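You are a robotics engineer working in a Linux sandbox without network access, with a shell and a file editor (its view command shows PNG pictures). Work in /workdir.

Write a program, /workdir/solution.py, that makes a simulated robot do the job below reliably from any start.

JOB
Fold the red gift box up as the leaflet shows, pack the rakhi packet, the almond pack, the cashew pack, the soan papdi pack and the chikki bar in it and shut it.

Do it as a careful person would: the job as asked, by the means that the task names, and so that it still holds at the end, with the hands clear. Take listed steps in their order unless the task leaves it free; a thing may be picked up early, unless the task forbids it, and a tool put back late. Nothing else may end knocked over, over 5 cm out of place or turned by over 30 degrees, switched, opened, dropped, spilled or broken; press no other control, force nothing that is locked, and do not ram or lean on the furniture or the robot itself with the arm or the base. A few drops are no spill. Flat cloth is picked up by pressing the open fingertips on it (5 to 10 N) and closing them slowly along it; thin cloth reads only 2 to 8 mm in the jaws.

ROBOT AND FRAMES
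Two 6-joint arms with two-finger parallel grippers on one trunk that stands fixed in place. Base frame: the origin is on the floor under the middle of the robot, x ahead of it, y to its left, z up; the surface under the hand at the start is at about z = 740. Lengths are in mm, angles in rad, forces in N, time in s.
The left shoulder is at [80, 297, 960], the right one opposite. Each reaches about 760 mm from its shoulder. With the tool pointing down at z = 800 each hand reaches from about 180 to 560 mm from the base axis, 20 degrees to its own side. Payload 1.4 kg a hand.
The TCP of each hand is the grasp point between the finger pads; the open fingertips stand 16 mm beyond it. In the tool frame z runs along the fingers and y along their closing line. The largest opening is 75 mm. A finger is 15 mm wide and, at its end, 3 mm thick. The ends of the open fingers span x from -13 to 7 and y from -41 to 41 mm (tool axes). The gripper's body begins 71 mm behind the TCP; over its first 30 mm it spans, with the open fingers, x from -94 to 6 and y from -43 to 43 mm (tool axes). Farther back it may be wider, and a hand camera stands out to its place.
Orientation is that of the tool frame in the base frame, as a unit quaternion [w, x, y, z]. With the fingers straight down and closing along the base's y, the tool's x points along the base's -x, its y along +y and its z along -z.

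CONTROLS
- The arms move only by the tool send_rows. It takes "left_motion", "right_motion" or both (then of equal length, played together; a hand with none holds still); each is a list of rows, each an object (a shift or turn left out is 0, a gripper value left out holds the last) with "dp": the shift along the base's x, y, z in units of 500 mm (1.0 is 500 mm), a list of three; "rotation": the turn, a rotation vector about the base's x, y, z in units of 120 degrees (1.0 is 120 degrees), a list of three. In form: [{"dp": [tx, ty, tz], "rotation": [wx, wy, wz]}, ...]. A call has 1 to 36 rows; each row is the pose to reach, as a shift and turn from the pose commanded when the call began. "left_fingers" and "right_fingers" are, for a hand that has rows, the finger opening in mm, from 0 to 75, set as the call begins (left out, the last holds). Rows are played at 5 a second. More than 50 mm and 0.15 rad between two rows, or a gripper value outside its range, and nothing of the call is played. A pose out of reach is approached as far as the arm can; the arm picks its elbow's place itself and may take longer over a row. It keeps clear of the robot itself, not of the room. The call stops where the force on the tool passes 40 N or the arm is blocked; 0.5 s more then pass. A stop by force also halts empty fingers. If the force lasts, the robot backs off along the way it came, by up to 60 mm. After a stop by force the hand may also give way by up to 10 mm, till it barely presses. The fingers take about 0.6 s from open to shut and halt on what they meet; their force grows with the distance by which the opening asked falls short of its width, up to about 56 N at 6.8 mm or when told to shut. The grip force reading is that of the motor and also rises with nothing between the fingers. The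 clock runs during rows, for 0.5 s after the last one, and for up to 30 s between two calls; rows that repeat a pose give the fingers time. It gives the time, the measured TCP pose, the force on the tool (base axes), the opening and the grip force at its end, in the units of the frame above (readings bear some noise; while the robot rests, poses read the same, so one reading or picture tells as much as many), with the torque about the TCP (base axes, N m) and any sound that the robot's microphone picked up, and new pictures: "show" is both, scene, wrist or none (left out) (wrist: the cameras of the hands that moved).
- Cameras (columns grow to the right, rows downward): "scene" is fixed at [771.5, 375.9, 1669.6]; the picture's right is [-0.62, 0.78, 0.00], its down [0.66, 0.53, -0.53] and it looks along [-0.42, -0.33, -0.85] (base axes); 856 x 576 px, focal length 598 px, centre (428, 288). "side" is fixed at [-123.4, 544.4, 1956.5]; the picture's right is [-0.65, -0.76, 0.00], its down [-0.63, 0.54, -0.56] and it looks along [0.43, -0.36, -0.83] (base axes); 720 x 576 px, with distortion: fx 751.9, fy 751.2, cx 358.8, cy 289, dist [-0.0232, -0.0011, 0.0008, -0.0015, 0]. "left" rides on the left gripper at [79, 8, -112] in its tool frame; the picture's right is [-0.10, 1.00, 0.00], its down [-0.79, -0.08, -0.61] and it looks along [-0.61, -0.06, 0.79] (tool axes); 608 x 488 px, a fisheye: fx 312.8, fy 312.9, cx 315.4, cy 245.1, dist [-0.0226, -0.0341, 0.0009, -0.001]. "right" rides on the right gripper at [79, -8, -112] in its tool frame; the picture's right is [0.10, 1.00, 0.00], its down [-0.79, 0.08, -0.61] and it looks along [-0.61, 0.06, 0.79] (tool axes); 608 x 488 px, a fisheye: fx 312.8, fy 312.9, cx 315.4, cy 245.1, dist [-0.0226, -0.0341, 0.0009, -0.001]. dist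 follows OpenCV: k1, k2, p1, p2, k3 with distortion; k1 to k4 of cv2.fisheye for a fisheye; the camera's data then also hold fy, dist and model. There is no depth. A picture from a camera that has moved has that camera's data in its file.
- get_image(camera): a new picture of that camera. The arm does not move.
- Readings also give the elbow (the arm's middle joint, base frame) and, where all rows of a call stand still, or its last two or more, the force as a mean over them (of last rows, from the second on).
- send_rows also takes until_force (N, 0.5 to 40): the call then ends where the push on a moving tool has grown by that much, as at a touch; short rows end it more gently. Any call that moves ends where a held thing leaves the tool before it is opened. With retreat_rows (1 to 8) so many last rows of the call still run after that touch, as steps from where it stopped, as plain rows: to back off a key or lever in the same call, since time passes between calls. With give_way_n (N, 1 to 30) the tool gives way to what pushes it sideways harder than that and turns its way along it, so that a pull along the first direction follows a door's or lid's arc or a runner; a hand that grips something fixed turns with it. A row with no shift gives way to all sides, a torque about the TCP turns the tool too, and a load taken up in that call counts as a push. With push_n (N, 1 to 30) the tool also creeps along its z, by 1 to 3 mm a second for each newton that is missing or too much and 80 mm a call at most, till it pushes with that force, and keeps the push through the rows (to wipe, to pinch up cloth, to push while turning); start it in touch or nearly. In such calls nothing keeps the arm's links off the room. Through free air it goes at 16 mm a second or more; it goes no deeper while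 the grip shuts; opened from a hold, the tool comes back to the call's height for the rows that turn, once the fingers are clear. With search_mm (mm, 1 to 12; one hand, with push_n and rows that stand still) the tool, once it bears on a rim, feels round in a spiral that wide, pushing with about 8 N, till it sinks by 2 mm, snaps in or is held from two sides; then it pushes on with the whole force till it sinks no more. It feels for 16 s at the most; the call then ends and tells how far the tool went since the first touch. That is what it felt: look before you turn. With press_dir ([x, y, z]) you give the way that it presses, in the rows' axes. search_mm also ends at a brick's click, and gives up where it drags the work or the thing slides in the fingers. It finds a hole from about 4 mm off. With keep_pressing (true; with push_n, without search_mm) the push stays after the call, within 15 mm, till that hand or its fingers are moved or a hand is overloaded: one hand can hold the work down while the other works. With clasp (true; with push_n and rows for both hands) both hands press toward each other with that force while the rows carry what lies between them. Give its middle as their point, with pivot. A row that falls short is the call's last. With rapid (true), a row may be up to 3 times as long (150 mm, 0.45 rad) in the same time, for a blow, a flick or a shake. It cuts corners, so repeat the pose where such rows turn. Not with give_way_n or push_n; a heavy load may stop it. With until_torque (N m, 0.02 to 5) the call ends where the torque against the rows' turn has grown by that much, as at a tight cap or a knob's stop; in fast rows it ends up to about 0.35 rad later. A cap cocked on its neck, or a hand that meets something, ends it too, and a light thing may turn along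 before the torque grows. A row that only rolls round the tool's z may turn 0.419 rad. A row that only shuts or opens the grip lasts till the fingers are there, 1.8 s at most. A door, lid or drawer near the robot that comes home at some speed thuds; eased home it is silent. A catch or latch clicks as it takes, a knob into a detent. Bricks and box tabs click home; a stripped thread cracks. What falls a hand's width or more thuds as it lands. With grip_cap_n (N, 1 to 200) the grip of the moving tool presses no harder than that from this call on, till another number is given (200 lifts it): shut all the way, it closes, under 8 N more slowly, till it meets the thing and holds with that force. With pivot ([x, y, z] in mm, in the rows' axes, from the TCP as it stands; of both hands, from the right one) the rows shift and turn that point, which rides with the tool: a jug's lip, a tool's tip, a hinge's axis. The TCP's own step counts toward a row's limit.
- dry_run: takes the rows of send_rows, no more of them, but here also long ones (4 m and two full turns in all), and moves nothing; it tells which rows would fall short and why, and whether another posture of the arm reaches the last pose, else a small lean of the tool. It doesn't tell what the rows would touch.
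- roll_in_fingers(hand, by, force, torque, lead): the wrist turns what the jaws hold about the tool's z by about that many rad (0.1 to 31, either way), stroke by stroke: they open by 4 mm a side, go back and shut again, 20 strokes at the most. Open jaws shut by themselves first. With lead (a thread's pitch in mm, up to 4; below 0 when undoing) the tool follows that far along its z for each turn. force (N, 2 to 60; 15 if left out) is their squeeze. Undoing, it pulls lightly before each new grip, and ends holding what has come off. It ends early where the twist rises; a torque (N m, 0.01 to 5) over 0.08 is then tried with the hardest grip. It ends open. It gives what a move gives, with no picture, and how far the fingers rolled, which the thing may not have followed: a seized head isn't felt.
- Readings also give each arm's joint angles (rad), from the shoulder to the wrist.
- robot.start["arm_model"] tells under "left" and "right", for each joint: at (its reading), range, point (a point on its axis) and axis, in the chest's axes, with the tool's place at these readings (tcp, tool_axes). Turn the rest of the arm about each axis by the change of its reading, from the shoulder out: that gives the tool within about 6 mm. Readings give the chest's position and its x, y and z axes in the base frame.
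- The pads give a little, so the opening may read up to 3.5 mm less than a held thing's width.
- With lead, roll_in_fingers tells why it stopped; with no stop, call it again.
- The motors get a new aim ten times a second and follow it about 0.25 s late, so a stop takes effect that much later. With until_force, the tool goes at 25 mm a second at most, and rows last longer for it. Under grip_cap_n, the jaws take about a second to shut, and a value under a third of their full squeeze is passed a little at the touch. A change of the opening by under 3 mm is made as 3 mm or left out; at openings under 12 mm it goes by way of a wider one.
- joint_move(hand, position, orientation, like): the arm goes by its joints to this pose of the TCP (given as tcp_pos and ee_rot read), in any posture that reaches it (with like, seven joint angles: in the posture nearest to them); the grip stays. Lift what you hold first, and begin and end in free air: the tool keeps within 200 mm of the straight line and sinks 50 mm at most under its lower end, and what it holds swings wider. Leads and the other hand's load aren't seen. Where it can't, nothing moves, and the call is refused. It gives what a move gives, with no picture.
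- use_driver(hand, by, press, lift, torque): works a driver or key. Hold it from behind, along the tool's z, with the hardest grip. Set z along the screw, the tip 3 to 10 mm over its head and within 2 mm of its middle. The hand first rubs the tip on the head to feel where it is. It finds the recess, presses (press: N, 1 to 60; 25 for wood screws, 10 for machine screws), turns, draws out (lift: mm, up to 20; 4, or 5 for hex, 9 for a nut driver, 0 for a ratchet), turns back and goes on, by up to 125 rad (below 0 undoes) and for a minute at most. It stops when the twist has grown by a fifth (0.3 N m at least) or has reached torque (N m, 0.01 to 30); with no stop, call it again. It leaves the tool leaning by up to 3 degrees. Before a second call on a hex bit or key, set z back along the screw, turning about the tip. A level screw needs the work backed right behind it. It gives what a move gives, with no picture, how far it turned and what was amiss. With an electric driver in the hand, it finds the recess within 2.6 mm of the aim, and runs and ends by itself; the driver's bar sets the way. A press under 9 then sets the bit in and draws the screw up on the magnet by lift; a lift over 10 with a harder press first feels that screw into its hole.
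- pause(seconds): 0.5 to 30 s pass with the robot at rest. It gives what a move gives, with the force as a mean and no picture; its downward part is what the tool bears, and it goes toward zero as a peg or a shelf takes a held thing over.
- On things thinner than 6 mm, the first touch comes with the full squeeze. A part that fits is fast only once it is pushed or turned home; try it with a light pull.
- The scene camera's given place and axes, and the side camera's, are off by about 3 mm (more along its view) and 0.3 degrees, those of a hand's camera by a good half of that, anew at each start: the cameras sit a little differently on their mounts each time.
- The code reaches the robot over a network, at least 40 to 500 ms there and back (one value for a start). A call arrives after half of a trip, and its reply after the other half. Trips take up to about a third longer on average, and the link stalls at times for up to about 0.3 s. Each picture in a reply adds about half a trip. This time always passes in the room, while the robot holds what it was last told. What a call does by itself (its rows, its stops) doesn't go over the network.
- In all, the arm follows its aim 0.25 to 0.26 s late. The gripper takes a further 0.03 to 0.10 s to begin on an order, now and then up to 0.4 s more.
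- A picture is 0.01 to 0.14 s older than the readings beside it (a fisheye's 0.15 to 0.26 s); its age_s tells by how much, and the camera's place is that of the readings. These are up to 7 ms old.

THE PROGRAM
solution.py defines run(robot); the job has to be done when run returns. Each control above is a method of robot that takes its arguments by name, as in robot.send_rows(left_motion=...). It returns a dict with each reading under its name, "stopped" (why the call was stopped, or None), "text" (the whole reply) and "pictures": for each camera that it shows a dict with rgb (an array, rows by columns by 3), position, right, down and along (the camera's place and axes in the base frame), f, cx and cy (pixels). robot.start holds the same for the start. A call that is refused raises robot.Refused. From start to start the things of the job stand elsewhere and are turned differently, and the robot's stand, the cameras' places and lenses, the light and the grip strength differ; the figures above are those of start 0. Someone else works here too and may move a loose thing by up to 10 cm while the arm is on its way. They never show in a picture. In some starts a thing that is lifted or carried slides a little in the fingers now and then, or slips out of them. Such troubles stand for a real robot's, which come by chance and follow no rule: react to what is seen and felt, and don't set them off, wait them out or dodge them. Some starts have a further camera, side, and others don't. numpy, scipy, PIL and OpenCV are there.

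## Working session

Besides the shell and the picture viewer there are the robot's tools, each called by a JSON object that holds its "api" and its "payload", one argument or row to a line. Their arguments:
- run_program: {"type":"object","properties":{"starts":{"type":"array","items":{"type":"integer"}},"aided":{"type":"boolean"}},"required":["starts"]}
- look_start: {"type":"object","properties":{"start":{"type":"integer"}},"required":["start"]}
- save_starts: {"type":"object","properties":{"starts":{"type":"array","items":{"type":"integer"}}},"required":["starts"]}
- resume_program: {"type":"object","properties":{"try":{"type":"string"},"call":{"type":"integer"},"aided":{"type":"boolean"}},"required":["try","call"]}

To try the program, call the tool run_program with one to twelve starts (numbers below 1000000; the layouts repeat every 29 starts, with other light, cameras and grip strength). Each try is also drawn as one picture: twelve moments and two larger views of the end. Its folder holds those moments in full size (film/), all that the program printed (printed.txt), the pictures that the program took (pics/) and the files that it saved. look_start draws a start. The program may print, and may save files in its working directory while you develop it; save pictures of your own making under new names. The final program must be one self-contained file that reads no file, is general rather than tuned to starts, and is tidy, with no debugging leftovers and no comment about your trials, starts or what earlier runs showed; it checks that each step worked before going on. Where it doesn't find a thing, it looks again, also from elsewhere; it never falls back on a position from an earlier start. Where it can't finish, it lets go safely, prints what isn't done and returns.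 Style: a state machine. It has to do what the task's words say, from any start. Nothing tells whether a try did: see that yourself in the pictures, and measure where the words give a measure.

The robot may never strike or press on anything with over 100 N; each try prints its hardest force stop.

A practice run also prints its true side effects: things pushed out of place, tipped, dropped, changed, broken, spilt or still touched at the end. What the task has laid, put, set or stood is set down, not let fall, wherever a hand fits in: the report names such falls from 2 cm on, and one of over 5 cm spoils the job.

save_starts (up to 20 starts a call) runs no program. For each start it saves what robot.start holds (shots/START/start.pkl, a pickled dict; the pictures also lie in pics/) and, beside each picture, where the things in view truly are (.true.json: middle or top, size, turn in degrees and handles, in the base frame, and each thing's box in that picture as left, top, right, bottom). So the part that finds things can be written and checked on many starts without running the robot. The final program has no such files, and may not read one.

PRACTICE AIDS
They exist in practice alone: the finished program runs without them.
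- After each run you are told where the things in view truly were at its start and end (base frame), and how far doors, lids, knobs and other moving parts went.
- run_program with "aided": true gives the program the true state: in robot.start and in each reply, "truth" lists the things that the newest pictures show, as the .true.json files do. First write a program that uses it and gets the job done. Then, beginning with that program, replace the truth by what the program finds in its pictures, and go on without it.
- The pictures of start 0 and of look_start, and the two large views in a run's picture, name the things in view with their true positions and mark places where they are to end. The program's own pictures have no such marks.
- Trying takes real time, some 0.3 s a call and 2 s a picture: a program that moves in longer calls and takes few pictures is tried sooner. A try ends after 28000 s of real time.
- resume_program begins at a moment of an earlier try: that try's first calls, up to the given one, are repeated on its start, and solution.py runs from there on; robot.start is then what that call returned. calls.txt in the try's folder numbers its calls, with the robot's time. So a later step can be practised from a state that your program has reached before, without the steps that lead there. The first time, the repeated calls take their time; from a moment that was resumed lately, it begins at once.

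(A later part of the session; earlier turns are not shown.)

```bash
cd /workdir/src; cat h_fold.py
```

```text
from g_steps import *  #DEV
# ---------------------------------------------------------------- working the card

SLIDE_SHARE = 0.68  # of the way that the fingertips go, the blank under them follows about this much

class Folder(Planner):
    """The steps that move and bend the carton."""

    def edge(self, name, hinge):
        """The lower corner of a panel's free edge, in the frame of the crease that is to bend."""
        panel = PANELS[name]
        point = place(self.tracker.frames()[name] @ panel.crease, (panel.length, 0, -CARD / 2))
        return local(self.rig.origin(hinge), point) * (1, 0, 1)

    def overhangs(self, name):
        """Whether a finger can get under the panel's edge beside the table."""
        along = np.array(ALONG[name.rstrip("+-")])
        edge = place(self.rig.origin(name), PANELS[name].length * X + along[:, None] * Y)
        return edge[:, 0].max() < self.rig.table_edge - 10

    def slide(self, target):
        """Presses both hands on the blank and slides it to a pose."""
        move = blend(np.eye(4), np.linalg.inv(self.tracker.box) @ target, np.array([0.9 / SLIDE_SHARE]), np.zeros(3))[0]
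        plans = self.take_up(slide_step(move))
        self.press(plans[0])
        count = int(norm(move[:3, 3]) / 12 + abs(heading_of(move)) / 0.06) + 3
        path, paths = self.tracker.box @ blend(np.eye(4), move, np.linspace(0, 1, count), np.zeros(3)), {}
        for plan in plans:
            poses = path @ plan.poses[1]
            pushes = (0.45 * unit(np.gradient(place(poses, plan.tip), axis=0)) - Z) * plan.step.force
            paths[plan.arm] = plan.arm.rows(self.tracker.joints(plan.arm.hand, poses)[0], pushes, plan.tip)
        grips = [local(self.tracker.box, place(plan.arm.pose, plan.tip)) for plan in plans]
        self.rig.play(paths)
        for plan in plans: note("slid", "floor", plan.arm)  #DEV
        ends = [place(plan.arm.pose, plan.tip) for plan in plans]
        heading = np.arctan2(*(ends[1] - ends[0])[1::-1]) - np.arctan2(*(grips[1] - grips[0])[1::-1])
        moved = frame(np.mean(ends, 0), about(Z, heading), np.mean(grips, 0))
        moved = blend(self.tracker.box, moved, np.array([SLIDE_SHARE]), np.zeros(3))[0]
        self.tracker.assume([0, 1, 2], [*moved[:2, 3], heading_of(moved)], [4 + norm(move[:3, 3]) / 8] * 2 + [0.06])
        log("predicted", self.tracker.x[:2], deg(self.tracker.x[2]))  #DEV
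        self.let_go(plans[0])
        self.let_go(plans[1], rest=1, look=True)

    def drag(self, target):
        """Pinches a standing side and slides the carton to a pose."""
        start = self.tracker.box
        plan = self.take_up(drag_step(self.tracker.angles, np.linalg.inv(start) @ target))[0]
        arm, poses = plan.arm, plan.at(plan.poses)
        arm.approach(poses[0], plan.tip)
        arm.glide(plan.at(plan.poses[1]), tip=plan.tip, step=15, rest=0)
        arm.stay(4, fingers=0, cap=20)
        note("pinch", plan.name, arm, plan.tip)  #DEV
        grasp = np.linalg.inv(self.tracker.box) @ arm.pose
        arm.glide(poses[2:-1], tip=plan.tip, step=16, turn=0.07)
        arm.settle()
        note("dragged", "floor", arm)  #DEV
        arm.stay(2, fingers=30)
        moved = arm.pose @ np.linalg.inv(grasp)
        self.tracker.assume([0, 1, 2], [*moved[:2, 3], heading_of(moved)], [6, 6, 0.07])
        self.tracker.assume_fold(plan.name, self.tracker.angles[plan.name], rad(6))
        log("predicted", self.tracker.x[:2], deg(self.tracker.x[2]))  #DEV
        arm.rise(75, look=True)

    def pry(self, name):
        """Lifts the edge of a flat panel: one finger holds its parent down, the other nips the edge; the hand leans in."""
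        plan = self.take_up(pry_step(name))[0]
        arm, outer, length = plan.arm, plan.tip, PANELS[name].length
        middle, inner = outer * (1, 0, 1), outer * (1, -(length + 5) / plan.opening, 1)
        arm.approach(plan.at(shifted(plan.poses[1], Z * 12)), middle)
        arm.glide(plan.at([plan.poses[1]] * 2), [NO_FORCE, -Z * 9], middle, step=6, rest=0)
        note("land", name, arm, outer)  #DEV
        arm.stay(2, fingers=length + 7)
        arm.glide(arm.pose, -Z * 22, middle, rest=0)
        note("seat", name, arm, outer * (1, arm.opening / plan.opening, 1))  #DEV
        pivot, seated = place(arm.pose, inner), arm.pose[:3, :3]
        arm.glide(arm.pose, -Z * 24, inner * (1, 0.7, 1), rest=0)
        arm.stay(2, fingers=length - 4, cap=13)
        note("nip", name, arm, outer * (1, arm.opening / plan.opening, 1))  #DEV
        reached = 0.0
        for leans in rad(np.linspace(2, 38 if name == "inner" else 31, 18)).reshape(3, -1):
            poses = frame(np.tile(pivot, (len(leans), 1)), about(self.rig.origin(name)[:3, 1], -leans) @ seated, inner)
            if arm.squeeze < 2.5 or arm.opening < length - 3 or not arm.glide(poses, -Z * 24, inner, rest=0):
                break
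            reached = leans[-1] * (1.15 if arm.squeeze > 2.5 else 0.85)
            note(f"lean {deg(reached):.0f}", name, arm, inner)  #DEV
        arm.glide(arm.goal, tip=inner, rest=0, fingers=arm.opening + 6)
        self.tracker.loosen(4)
        for panel, share in (("top", 0.45), ("inner", 0.55)) if name == "inner" else ((name, 1),):
            self.tracker.assume_fold(panel, max(self.tracker.angles[panel], rest_angle(reached * share)), rad(4))
        arm.glide([shifted(arm.goal, Z * 25), plan.at(shifted(plan.poses[0], -X * 15))], look=True)

    def fold(self, name, hinge, last):
        """Hooks a fingerpad under a lifted edge and carries it round, while the other hand holds the carton."""
        overhangs = self.overhangs(name)
        plan, holder = self.take_up(fold_step(name, hinge, self.edge(name, hinge), self.tracker.angles[hinge], last,
                                              overhangs))
        arm = plan.arm

        def poses(points):
            return plan.at(frame(points + Y * plan.along, plan.R, plan.tip))

        arm.approach(plan.at(shifted(plan.poses[1], Z * 14)), plan.tip)
        points, forces = sweep(self.edge(name, hinge), hinge, self.tracker.angles[hinge], last, plan.lean, overhangs)
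        forces = forces @ self.rig.origin(hinge)[:3, :3].T
        landing = -Z * 2.5 * (points[0, 2] + overhangs * (75 * np.sin(plan.lean) - CARD) < 2)
        arm.glide(poses(points[0] + [(9, 0, 4), (5, 0, 0), (0, 0, 0)]), [NO_FORCE, landing, forces[0] + landing], plan.tip,
                  step=6, rest=0)
        note("hook", hinge, arm, plan.tip)  #DEV
        for part in np.array_split(np.arange(len(points)), 2):  #DEV
            arm.glide(poses(points[part]), forces[part], plan.tip, rest=0); note("sweep", hinge, arm, plan.tip)  #DEV
        #FIN arm.glide(poses(points), forces, plan.tip, rest=0)
        if last > rad(150):
            arm.glide(poses(points[-1] - Z * 3), forces[-1] - Z * (0 if "side" in name else 5), plan.tip, rest=0)
            note("more", hinge, arm, plan.tip)  #DEV
        rest = max(rest_angle(last) + rad(5), self.tracker.angles[hinge])
        turned = np.unwrap(np.arctan2(points[:, 2], points[:, 0]))
        back = np.flatnonzero(turned > turned[-1] - (last - rest) - rad(14))[::-2]
        away = points[back[-1]] * 1.1 + X * 5
        easing = np.minimum(np.linspace(0.8, 0, len(back)), 4 / norm(forces[back]))[:, None] * forces[back]
        arm.glide(poses(np.vstack([points[back], away, away + Z * 35])), [*easing, NO_FORCE, NO_FORCE], plan.tip, rest=0)
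        self.tracker.loosen(1)
        self.tracker.assume_fold(hinge, rest, rad(6))
        if "side" in name:
            for ear in family(name)[1:]:
                self.tracker.assume_fold(ear, -rad(33), rad(10))
        self.let_go(holder)
        arm.rise(20, look=True)

    def fold_ear(self, name):
        """Sweeps a finger round an ear's crease, low down so that the side keeps its angle, till the ear stays in."""
        plan, holder = self.take_up(ear_step(name, self.tracker.angles[name]))
        arm = plan.arm
        arm.approach(plan.hover(), plan.tip)
        poses, tip, forces = ear_sweep(name, self.tracker.angles[name], *plan.style)
        poses, forces = plan.at(poses), forces @ self.tracker.box[:3, :3].T
        arm.glide(poses[0], tip=tip, step=15, rest=0)
        note("down", name, arm, None)  #DEV
        for part in np.array_split(np.arange(len(poses)), 2):  #DEV
            arm.glide(poses[part], forces[part], tip, step=14, turn=0.14, rest=0); note("sweep", name, arm, None)  #DEV
        #FIN arm.glide(poses, forces, tip, step=14, turn=0.14, rest=0)
        back = poses[:-12:-2]
        arm.glide([*back, shifted(back[-1], Z * 65)], tip=tip, rest=0)
        side = PANELS[name].parent
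        self.tracker.loosen(1)
        self.tracker.assume_fold(name, rad(87), rad(6))
        self.tracker.assume_fold(side, self.tracker.angles[side] - rad(4), rad(5))
        self.let_go(holder)
        arm.stay(look=True)

    def straighten(self, name, angle):
        """Pinches a standing panel, which leaves it parallel to the fingers."""
        plan = self.take_up(pinch_step(name, angle, (-22, 0, 22), 12))[0]
        arm = plan.arm
        arm.glide(plan.at(plan.poses[1]), tip=plan.tip, step=15, rest=0)
        arm.stay(4, fingers=0, cap=12)
        note("pinch", name, arm, plan.tip)  #DEV
        arm.stay(1, fingers=30)
        self.tracker.loosen(3)
        self.tracker.assume_fold(name, angle - rad(2), rad(4))
        arm.rise(75, look=True)

    def tuck(self):
        """Pushes the raised front strip up, over and down, and closes the fingers on the double wall."""
        plan, holder = self.take_up(tuck_step(self.edge("inner", "front")))
        arm = plan.arm
        arm.approach(plan.at(plan.poses[1]), plan.tip)
        points, forces = tuck_sweep(self.edge("inner", "front"))
        forces = forces @ self.rig.origin("front")[:3, :3].T
        for part in np.array_split(np.arange(len(points)), 3):  #DEV
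            arm.glide(plan.at(frame(points[part], plan.R, plan.tip)), forces[part], plan.tip, step=10, rest=0); note("sweep", "front", arm, plan.tip)  #DEV
        #FIN arm.glide(plan.at(frame(points, plan.R, plan.tip)), forces, plan.tip, step=10, rest=0)

        def move(point, lean, opening, push, **how):
            R = stance(lean, plan.side, plan.tilt)
            tip = lowest_corner(R, plan.side * opening / 2)
            arm.glide(plan.at(frame(point, R, tip)), push * Z, tip, step=5, turn=0.06, **{"rest": 0, **how})
            note("down", "front", arm, tip)  #DEV

        opening = plan.opening
        for down in rad([18, 34, 47, 58, 66]):
            point = np.array([-7, 0, 52.5]) + 48 * radial(np.pi + down)
            move(point, rad(14) * max(1 - down / 0.8, 0), 3 - point[0], -4, fingers=opening, cap=25)
            opening = 3 - point[0]
        arm.stay(3, fingers=0, cap=30)
        note("nip", "front", arm, plan.tip * (1, arm.opening / plan.opening, 1))  #DEV
        self.let_go(holder)
        holder.arm.glide(shifted(holder.arm.goal, self.tracker.box[:3, 1] * 70 + Z * 20), rest=0)
        for lean in rad([-7, -14, -20]):
            move((1 - arm.opening, 0, 10), lean, arm.opening, -6, fingers=0, rest=1)
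            if arm.opening < 10.8:
                break
        move((-8, 0, 10), -rad(3), 9.6, -6, rest=1)
        move((-8, 0, 8), 0, 9.6, -8, fingers=0, cap=8, rest=3)
        move((-8, 0, 6), 0, 9.6, -12, rest=2)
        move((-18, 0, 12), 0, 30, 0, fingers=30, rest=2)
        self.tracker.loosen(4, rad(3))
        for name in ("front", "top", "inner", "fore+", "fore-", "side+", "side-"):
            self.tracker.assume_fold(name, np.pi / 2, rad(4))
        arm.rise(105, look=True)

    def click(self):
        """Presses on the front wall, so that its tabs click into the floor."""
        plan = self.take_up(click_step())[0]
        plan.arm.approach(plan.hover(), plan.tip)
        self.press(plan)
        note("click", "front", plan.arm, plan.tip)  #DEV
        self.let_go(plan, rest=1, look=True)

    def lift_lid(self):
        """Takes the lid by a standing wing and raises it, which bends the back wall up."""
        plan, holder = self.take_up(lift_step(self.tracker.angles))
        arm = plan.arm
        arm.approach(plan.hover(), plan.tip)
        arm.glide(plan.at(plan.poses[1]), tip=plan.tip, step=15, rest=0)
        arm.stay(4, fingers=0, cap=10)
        note("pinch", "back", arm, plan.tip)  #DEV
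        arm.glide(plan.at(plan.poses[2:]), Z * 0.8, plan.tip, step=15, turn=0.08, rest=0)
        note("lifted", "back", arm, plan.tip)  #DEV
        arm.glide(plan.at(plan.poses[:4:-1]), tip=plan.tip, step=20, rest=0)
        arm.stay(2, fingers=40)
        self.tracker.loosen(1.5, rad(2))
        self.tracker.assume_fold("back", rad(15), rad(4))
        arm.glide(arm.goal @ frame(-Z * 60), look=True)
        self.let_go(holder)

    def shut(self):
        """Swings the lid down while a finger of the other hand leads its flap in, and presses it home."""
        plan, guide = self.take_up(shut_step(self.tracker.angles))
        arm, turn = plan.arm, self.tracker.box[:3, :3].T
        guide.arm.approach(guide.hover(), guide.tip)
        guide.arm.glide(guide.at(guide.poses[1]), tip=guide.tip, step=10)
        guide.arm.settle()
        guide.arm.stay(fingers=19)
        note("astride", "front", guide.arm, guide.tip)  #DEV
        arm.glide(plan.at(plan.poses[1]), tip=plan.tip, rest=0)
        poses, pushes = plan.at(plan.poses[2:]), plan.pushes @ turn
        for part in np.split(np.arange(len(poses) - 1), [-12, -10, -8, -6, -4, -3, -2, -1]):  #DEV
            arm.glide(poses[part], pushes[part], plan.tip, step=12, rest=0); note("swing", "back", arm, plan.tip)  #DEV
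        #FIN arm.glide(poses[:-1], pushes[:-1], plan.tip, step=12, rest=0)
        note("in", "front", guide.arm, guide.tip)  #DEV
        guide.arm.glide(guide.at(guide.poses[2]), tip=guide.tip, step=12, rest=0, fingers=24)
        note("out", "back", arm, plan.tip)  #DEV
        arm.glide([poses[-1]] * 2, [-Z * 4, -Z * 12], plan.tip, step=6, rest=2)
        note("home", "back", arm, plan.tip)  #DEV
        for name in LID:
            self.tracker.assume_fold(name, np.pi / 2, rad(4))
        self.tracker.loosen(4)
        self.let_go(plan, rest=1, look=True)
        note("free", "back", arm, plan.tip)  #DEV
```

```bash
cd /workdir/src; cat g_steps.py; cat c_carton.py
```

```text
from f_plan import *  #DEV
# ---------------------------------------------------------------- ways to work the card
# A crease's frame has x toward the panel's free edge as it lies flat, y along the crease and z up.

ALONG = {"side": (-58, 0, 58), "wing": (-22, 22), "flap": (-50, 0, 50), "inner": (-18, 18)}
TILTS = rad([-24, -12, 0, 12, 24])
LID, LID_RAISED = family("back"), rad(75)


def stance(lean, side, tilt=0.0):
    """Tool axes that close across a crease, leaning out over it and tilted along it."""
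    z = np.array([-np.sin(lean), 0, -np.cos(lean)])
    y = side * np.array([-np.cos(lean), 0, np.sin(lean)])
    return np.c_[np.cross(y, z), y, z] @ about(Y, tilt)


def radial(a):
    return np.stack([np.cos(a), 0 * a, np.sin(a)], -1)


def some(rows, count):
    return rows[np.linspace(0, len(rows) - 1, count).round().astype(int)]


def holding(hinge):
    """The other hand's step while that crease is bent."""
    if hinge == "front":
        return hold_step([(x, y, 0) for x in (-35, 0, 35) for y in (25, 50)], 20)
    if hinge == "flap":
        return hold_step([(x, y, 0) for x in (-35, 0, 35) for y in (-20, 30, 60)], 14)
    s = np.sign(PANELS[hinge].crease[0, 3])
    rows, force = ((-62, 0, 62), 24) if "side" in hinge else ((120, 165, 215, 270), 18)
    return hold_step([(-s * x, y, abs(x - 20) / 100 + (y == 120) / 2) for x in (-25, 5, 35) for y in rows], force)


def pry_step(name):
    length = PANELS[name].length
    level = np.arcsin(CARD / (length + 10))
    keys = [((6, 0, 45), level), ((6, 0, 0), level), ((-18, 0, 42), -0.7)]
    ways = []
    for side, tilt, along in product((1, -1), TILTS, ALONG[name.rstrip("+-")]):
        outer = lowest_corner(stance(0, side, tilt), -side * (length + 19) / 2)
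        edge = np.array([length, along, -CARD / 2])
        poses = [frame(edge + by, stance(lean, side, tilt), outer) for by, lean in keys]
        ways.append(Way(poses, outer, abs(along) / 300 + 4 * abs(tilt), side=side, tilt=tilt, level=level))
    return Step("pry up the " + name, name, ways, length + 19, family(name), force=20, support=-4)


def sweep(edge, hinge, rest, last, lean, overhangs):
    """The fingertip's way and push that carry an edge round a crease, from where it rests up to the angle last."""
    first, radius = np.arctan2(edge[2], edge[0]), norm(edge)
    a = np.linspace(first, first + last - rest, int((last - rest) * radius / (5 if radius < 80 else 10)) + 2)
    depth = np.minimum(max(edge[2] + CARD / 2, 4) + 8 * (a - first), 12.5 if radius < 80 else 16)
    if overhangs:  # the other finger, coming down on the card, limits the depth
        depth = np.maximum(depth, np.minimum(edge[2] - CARD / 2 + 75 * np.sin(lean), 16 - 2 * (a - first)))
    points = radius * radial(a) - depth[:, None] * radial(np.maximum(a, np.pi / 2 - lean))
    turning = crease_moment(hinge, a - first + rest, rest) / norm(points)
    grip = np.clip(2 - (a + lean - rad(10)) / rad(35), 0, 1) * (4 if radius < 80 else 2.5)
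    return points, turning[:, None] * radial(a + np.pi / 2) - grip[:, None] * radial(a)


def fold_step(name, hinge, edge, rest, last, overhangs):
    ways = []
    leans = rad([15, 11] if overhangs else [10, 1])
    for lean in leans:
        points = sweep(edge, hinge, rest, last, lean, overhangs)[0]
        points = np.vstack([points[0] + (8, 0, 50), points[0] + X * 12, some(points, 6)])
        for side, tilt, along in product((1, -1), rad([-30, -15, 0, 15, 30]), ALONG[name.rstrip("+-")]):
            R = stance(lean, side, tilt)
            tip = lowest_corner(R, -side * 37.5)
            cost = abs(along) / 200 + abs(tilt) / 2 + (lean < leans[0])
            ways.append(Way(frame(points + Y * along, R, tip), tip, cost, R=R, along=along, lean=lean))
    return Step("fold the " + hinge, hinge, ways, 75, family(hinge), holding(hinge))


def ear_sweep(name, angle, headings, lean, tilt):
    """The tool's poses, its working point and its push round an ear's crease, in the box's frame."""
    s, e = np.sign(PANELS[name].crease[:2, 3])
    a = np.linspace(angle - rad(17), rad(160), int((rad(177) - angle) / rad(10)) + 2)
    turns = np.linspace(*headings, len(a))
    points = 44 * np.c_[-np.sin(a), np.cos(a), 0 * a]
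    face = np.array([np.cos(turns[0]), np.sin(turns[0]), 0])
    points[0] += face * max(60 * np.sin(turns[0] - angle) + 13 - points[0] @ face, 0)  # the whole finger clears the ear
    points = (points + (103, 83.3, 11)) * (s, e, 1)
    turns = (s < 0) * np.pi + s * e * turns
    tip = np.array([6, -s * e * 37.5, 16])
    pushes = np.c_[-s * np.cos(a), -e * np.sin(a), 0 * a] * np.clip(0.3 + (a - angle) / 2.5, 0, 1.4)[:, None]
    return frame(points, about(Z, turns) @ stance(lean, s * e, tilt), tip), tip, pushes


def ear_step(name, angle):
    ways = []
    for first, last, tilt, lean in product(rad([-35, -18, 0]), rad([0, 20, 40]), rad([0, 14, 28]), rad([10, 1])):
        poses, tip, _ = ear_sweep(name, angle, (first, last), lean, tilt)
        keys = [shifted(poses[0], Z * 62), *some(poses, 6), shifted(poses[max(len(poses) - 10, 0)], Z * 62)]
        ways.append(Way(keys, tip, abs(first - min(angle, 0)) + abs(last - 0.45) + abs(tilt - 0.2) + (lean < 0.1) / 2,
                        style=((first, last), lean, tilt)))
    spots = [(x, y, 0) for x in (-40, 0, 40) for y in ((40, 115, 170) if "fore" in name else (-40, -110))]
    return Step("fold the ear " + name, "box", ways, 75, [name] + family(PANELS[name].parent), hold_step(spots, 16))


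def pinch_step(name, angle, alongs, height):
    """Closing the fingers on a standing panel, so that it stands at that angle."""
    ways = []
    for side, tilt, along in product((1, -1), TILTS, alongs):
        R = stance(np.pi / 2 - angle, side, tilt)
        tip, point = lowest_corner(R), height * radial(np.array(angle)) + Y * along
        ways.append(Way(frame([point + Z * (68 - height), point], R, tip), tip, abs(tilt) + abs(along) / 200))
    return Step("pinch the " + name, name, ways, 56, [name])


def slide_step(move):
    """Sliding the flat blank under the fingertips of both hands; move is its new pose in its present frame."""
    path = blend(np.eye(4), move, np.linspace(0, 1, 3), np.zeros(3))
    step, step.helper = (hold_step([(x, y, abs(x) / 150 + abs(y - rows[0]) / 150) for x in (-60, 0, 60) for y in rows], 8,
                                   path=path) for rows in ((-60, -115, -5), (215, 165, 110, 270)))
    step.title = "slide the blank"
    return step


def drag_step(angles, move):
    """Sliding the carton by a standing side."""
    ways, path = [], blend(np.eye(4), move, np.linspace(0, 1, 4), np.zeros(3))
    for name in [name for name in ("side+", "side-") if angles[name] > rad(55)]:
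        crease = panel_frames(np.eye(4), angles)["floor"] @ PANELS[name].crease
        for way in pinch_step(name, max(angles[name], rad(84)), (-30, 0, 30), 12).ways:
            hover, pinch = crease @ way.poses
            ways.append(Way([hover, *(path @ pinch), path[-1] @ hover], way.tip, way.cost, name=name))
    return Step("slide the carton", "box", ways, 56, NAMES)


def tuck_sweep(edge):
    """The way and push of the finger's back that take the front strip up and over, in the front crease's frame."""
    a, b = np.linspace(min(np.arctan2(edge[2], edge[0]), 1.5), np.pi / 2, 8), rad(np.linspace(100, 175, 9))
    radius = min(norm(edge), 110)
    over = Z * WALL + np.linspace(radius - 13 - WALL, 54, 9)[:, None] * radial(b)
    return (np.vstack([radius * radial(a) - 13 * Z, over]),
            np.vstack([1.5 * radial(a + np.pi / 2), np.linspace(2, 3.5, 9)[:, None] * radial(b + np.pi / 2)]))


def tuck_step(edge):
    points, ways = tuck_sweep(edge)[0], []
    keys = np.vstack([points[0] + (18, 0, 45), points[0] + X * 18, some(points, 5), (-30, 0, 13)])
    for side, tilt in product((1, -1), TILTS):
        R = stance(rad(14), side, tilt)
        tip = lowest_corner(R, side * 30)
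        ways.append(Way(frame(keys, R, tip), tip, abs(tilt), R=R, side=side, tilt=tilt))
    holder = hold_step([(x, y, 0) for x in (-20, 0, 20) for y in (45, 58)], 18)
    return Step("tuck in the front", "front", ways, 60, family("front") + ["fore+", "fore-"], holder)


def click_step():
    """Pressing on the top of the front wall with the shut fingers."""
    ways = []
    for side, tilt, along in product((1, -1), TILTS, (-25, 0, 25)):
        R = stance(0, side, tilt)
        tip = lowest_corner(R)
        ways.append(Way(frame([(-4, along, WALL + 14), (-4, along, WALL + 2)], R, tip), tip, abs(tilt) + abs(along) / 100))
    return Step("click the tabs home", "front", ways, 0, family("front") + ["fore+", "fore-"], force=27)


def lid_states(angles, totals):
    """The carton's frames as the lid is pushed up through those angles to the table; the back wall goes first."""
    states, now = [], angles["back"] + angles["lid"]
    for total in totals:
        back = min(angles["back"] + 0.88 * (total - now), rad(89))
        states.append(panel_frames(np.eye(4), {**angles, "back": back, "lid": total - back}))
    return states


def hold_under_lid(states):
    swept = [box for frames in states for box in panel_boxes(frames, LID)]
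    return hold_step([(x, y, 0) for x in (-30, 0, 30) for y in (-15, -40)], 14, swept)


def lift_step(angles):
    """Raising the lid by one of its standing wings, which pivots a little between the fingers."""
    totals = np.linspace(angles["back"] + angles["lid"], LID_RAISED, 9)
    states, ways = lid_states(angles, totals), []
    for name, s in (("wing+", 1), ("wing-", -1)):
        creases = np.array([frames["lid"] @ PANELS[name].crease for frames in states])
        for way in pinch_step(name, angles[name], (s * 15,), 22).ways:
            poses = creases @ way.poses[1]
            slip = about(Y, -0.5 * (totals - totals[0]) * np.sign(poses[0, 0, 1]))
            poses = frame(place(poses, way.tip), poses[:, :3, :3] @ slip, way.tip)
            if poses[0, 1, 0] > 0:  # the fingers' broad side faces away from the flap
                ways.append(Way([creases[0] @ way.poses[0], *poses], way.tip, abs(poses[0, 1, 2] + 0.2)))
    return Step("fold the back wall up", "box", ways, 40, ["lid", "wing+", "wing-"], hold_under_lid(states))


def shut_step(angles):
    """Pushing the lid over from behind with the tips of the shut fingers."""
    now, ways = angles["back"] + angles["lid"], []
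    totals = np.linspace(now, np.pi, int((np.pi - now) / rad(8)) + 2)
    states = lid_states(angles, totals)
    lids = np.array([frames["lid"] @ PANELS["back"].crease for frames in states])
    turn = PANELS["back"].crease[:3, :3]
    for lean, side, tilt, along in product(rad([40, 28]), (1, -1), TILTS, (-30, 0, 30)):
        R = turn @ stance(lean, side, tilt)
        tip = lowest_corner(R, side * 3)
        rim = np.maximum(totals, np.pi / 2 - lean + rad(10))
        depth = np.interp(totals, rad([60, 125]), [20, 55])  # sliding down the upright lid keeps the tray on the table
        points = place(lids, (216, along, -CARD / 2)) - depth[:, None] * radial(rim) @ turn.T
        points[:, 2] = np.maximum(points[:, 2], 6)
        clear = points[0] + Y * 22
        ways.append(Way(frame([clear - 45 * R[:, 2], clear, *points], R, tip), tip,
                        abs(tilt) + abs(along) / 100 + (lean < 0.6) * (now < 0.8),
                        pushes=np.interp(totals, rad([15, 100, 145, 165]), [0, 1.3, 1.8, 4])[:, None] * radial(totals + np.pi / 2) @ turn.T))
    return Step("shut the lid", "box", ways, 0, LID, guide_step())


def guide_step():
    """Fingers astride the front wall: they hold the carton, and the back of one leads the flap in behind the wall."""
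    ways, lean = [], rad(26)
    for side, tilt, along in product((1, -1), TILTS, (-30, 0, 30)):
        R, astride = stance(lean, side, tilt), np.array([-4.8, along, 44])
        tip, out = lowest_corner(R), radial(np.pi / 2 - lean)
        ways.append(Way(frame([astride + 24 * out, astride, astride + 55 * out], R, tip), tip, abs(tilt) + abs(along) / 100))
    return Step("guide the flap", "front", ways, 30, family("front") + ["fore+", "fore-"])


from b_cam import *  #DEV
# ---------------------------------------------------------------- the carton
# Box frame: origin on the table under the middle of the floor, y toward the lid.

CARD = 2.8
WALL = 53.1


def mirrored(half):
    return half + [(-x, y) for x, y in half[::-1]]


def cut_blank():
    """For each panel: its parent, its outline, the middle of its crease and the way from there to its free edge."""
    tab = [(39.5, -198.3), (40.5, -201.3), (71.5, -201.3), (72.5, -198.3)]
    panels = {
        "floor": (None, mirrored([(101.5, -86.6), (101.5, 86.5)]), None, None),
        "front": ("floor", mirrored([(102.5, -139.7), (102.5, -86.6)]), (0, -86.6), (0, -1)),
        "top": ("front", mirrored([(99, -146.4), (99.5, -139.7)]), (0, -139.7), (0, -1)),
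        "inner": ("top", mirrored(tab + [(96, -198.3), (99, -146.4)]), (0, -146.4), (0, -1)),
        "back": ("floor", mirrored([(101.3, 86.5), (101.3, 139.5)]), (0, 86.5), (0, 1)),
        "lid": ("back", mirrored([(97.2, 139.5), (97.2, 302.7)]), (0, 139.5), (0, 1)),
        "flap": ("lid", mirrored([(93, 302.7), (80.5, 347.6)]), (0, 302.7), (0, 1)),
    }
    side = [(101.5, -83.3), (154.7, -83.3), (154.7, 83.3), (101.5, 83.3)]
    ear = [(105, 83.3), (152.8, 83.3), (152.8, 124), (143.3, 143.6), (105, 143.6)]
    wing = [(97.2, 146), (104, 147.3), (112, 152.3), (121, 160.5), (131, 174), (142.2, 195), (142.2, 278.5),
            (97.2, 296.5)]
    for s, sign in ((1, "+"), (-1, "-")):
        panels["side" + sign] = ("floor", np.multiply(side, (s, 1)), (s * 101.5, 0), (s, 0))
        for e, name in ((-1, "fore"), (1, "aft")):
            panels[name + sign] = ("side" + sign, np.multiply(ear, (s, e)), (s * 128.9, e * 83.3), (0, e))
        panels["wing" + sign] = ("lid", np.multiply(wing, (s, 1)), (s * 97.2, 236), (s, 0))
    return panels


class Panel:
    def __init__(self, name, parent, outline, crease, way):
        self.name, self.parent, self.outline = name, parent, np.array(outline, float)
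        low, high = self.outline.min(0), self.outline.max(0)
        self.middle, self.half = np.append((low + high) / 2, 0), np.append(high - low, CARD) / 2
        corners = np.pad(self.outline, ((0, 0), (0, 1)))
        self.rim = np.vstack([np.linspace(a, b, int(norm(b - a) / 25) + 1, endpoint=False)
                              for a, b in zip(corners, np.roll(corners, -1, 0))])
        self.mask = np.zeros((1200, 700), "u1")
        cv2.fillPoly(self.mask, [np.round((self.outline + [175, 220]) * 32).astype("i4")], 1, shift=4)
        if parent:
            way = np.append(way, 0.0)
            self.crease = frame(np.append(crease, 0), np.c_[way, np.cross(Z, way), Z])
            self.length = ((self.outline - crease) @ way[:2]).max() - 3 * (name == "inner")  # less its tabs

    def covers(self, points):
        i = np.clip(np.round((points[:, :2] + [175, 220]) * 2), 0, [699, 1199]).astype(int)
        return self.mask[i[:, 1], i[:, 0]] > 0


PANELS = {name: Panel(name, *data) for name, data in cut_blank().items()}
NAMES = list(PANELS)
FOLDS = NAMES[1:]
SLOT = np.array([(39.5, -82.2), (39.5, -77.6), (72.5, -77.6), (72.5, -82.2)])


def lineage(name):
    return [name] + lineage(PANELS[name].parent) if name else []


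def family(name):
    return [other for other in NAMES if name in lineage(other)]


def cut_edges(step=5.0):
    """Points along the blank's cut edges: panel number, place, outward normal."""
    rows = []
    loops = [(i, panel.outline, 1) for i, panel in enumerate(PANELS.values())]
    for i, loop, outward in loops + [(0, SLOT * (s, 1), -1) for s in (1, -1)]:
        after = np.roll(loop, -1, 0)
        hand = outward * np.sign(np.sum(loop[:, 0] * after[:, 1] - loop[:, 1] * after[:, 0]))
        for a, b in zip(loop, after):
            count = int(norm(b - a) / step)
            normal = unit(b - a)[::-1] * (hand, -hand)
            rows += [(i, *(a + (b - a) * (k + 0.5) / count), 0, *normal, 0) for k in range(count)]
    rows = np.array(rows)
    beyond = rows[:, 1:4] + rows[:, 4:]
    free = ~np.any([p.covers(beyond) & (rows[:, 0] != i) for i, p in enumerate(PANELS.values())], 0)
    return rows[free, 0].astype(int), rows[free, 1:4], rows[free, 4:]


EDGE_PANEL, EDGE_POINT, EDGE_NORMAL = cut_edges()
MOVES_WITH = np.array([[fold in lineage(name) for fold in FOLDS] for name in NAMES])


def panel_frames(box, angles):
    """For each panel the pose that takes its points on the flat blank into the room."""
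    frames = {"floor": shifted(box, Z * CARD / 2)}
    for name in FOLDS:
        crease = PANELS[name].crease
        fold = frame(crease[:3, 3], about(crease[:3, 1], -angles[name]), crease[:3, 3])
        frames[name] = frames[PANELS[name].parent] @ fold
    return frames


def card_depth(frames, eye, rays):
    """How far each ray goes till it meets the carton."""
    depth = np.full(len(rays), np.inf)
    for name, T in frames.items():
        start, way = local(T, eye), rays @ T[:3, :3]
        face = np.sign(start[2]) * CARD / 2
        t = np.clip((face - start[2]) / np.where(abs(way[:, 2]) < 1e-6, 1e-6, way[:, 2]), -1, 1e4)
        meets = (t > 0) & (t < depth) & PANELS[name].covers(start + way * t[:, None])
        depth[meets] = t[meets]
    return depth


def rest_angle(folded):
    """Where a crease springs back to after it has been folded that far."""
    return 0.58 * np.maximum(folded - rad(12), 0)


def crease_moment(name, angle, rest):
    """What it takes (N mm) to hold a crease at an angle; a side bears on its ears when it is folded far over."""
    width = 2 * abs(PANELS[name].crease[:3, 1]) @ PANELS[name].half
    strain = np.clip(angle - np.maximum(rest, rest_angle(angle)), 0, None) + rad(7)
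    return width * strain + ("side" in name) * 1750 * np.clip(angle - rad(136), 0, rad(24))


def panel_boxes(frames, names):
    """The panels as boxes: pose and half size."""
    return [(frames[name] @ frame(PANELS[name].middle), PANELS[name].half) for name in names]
```

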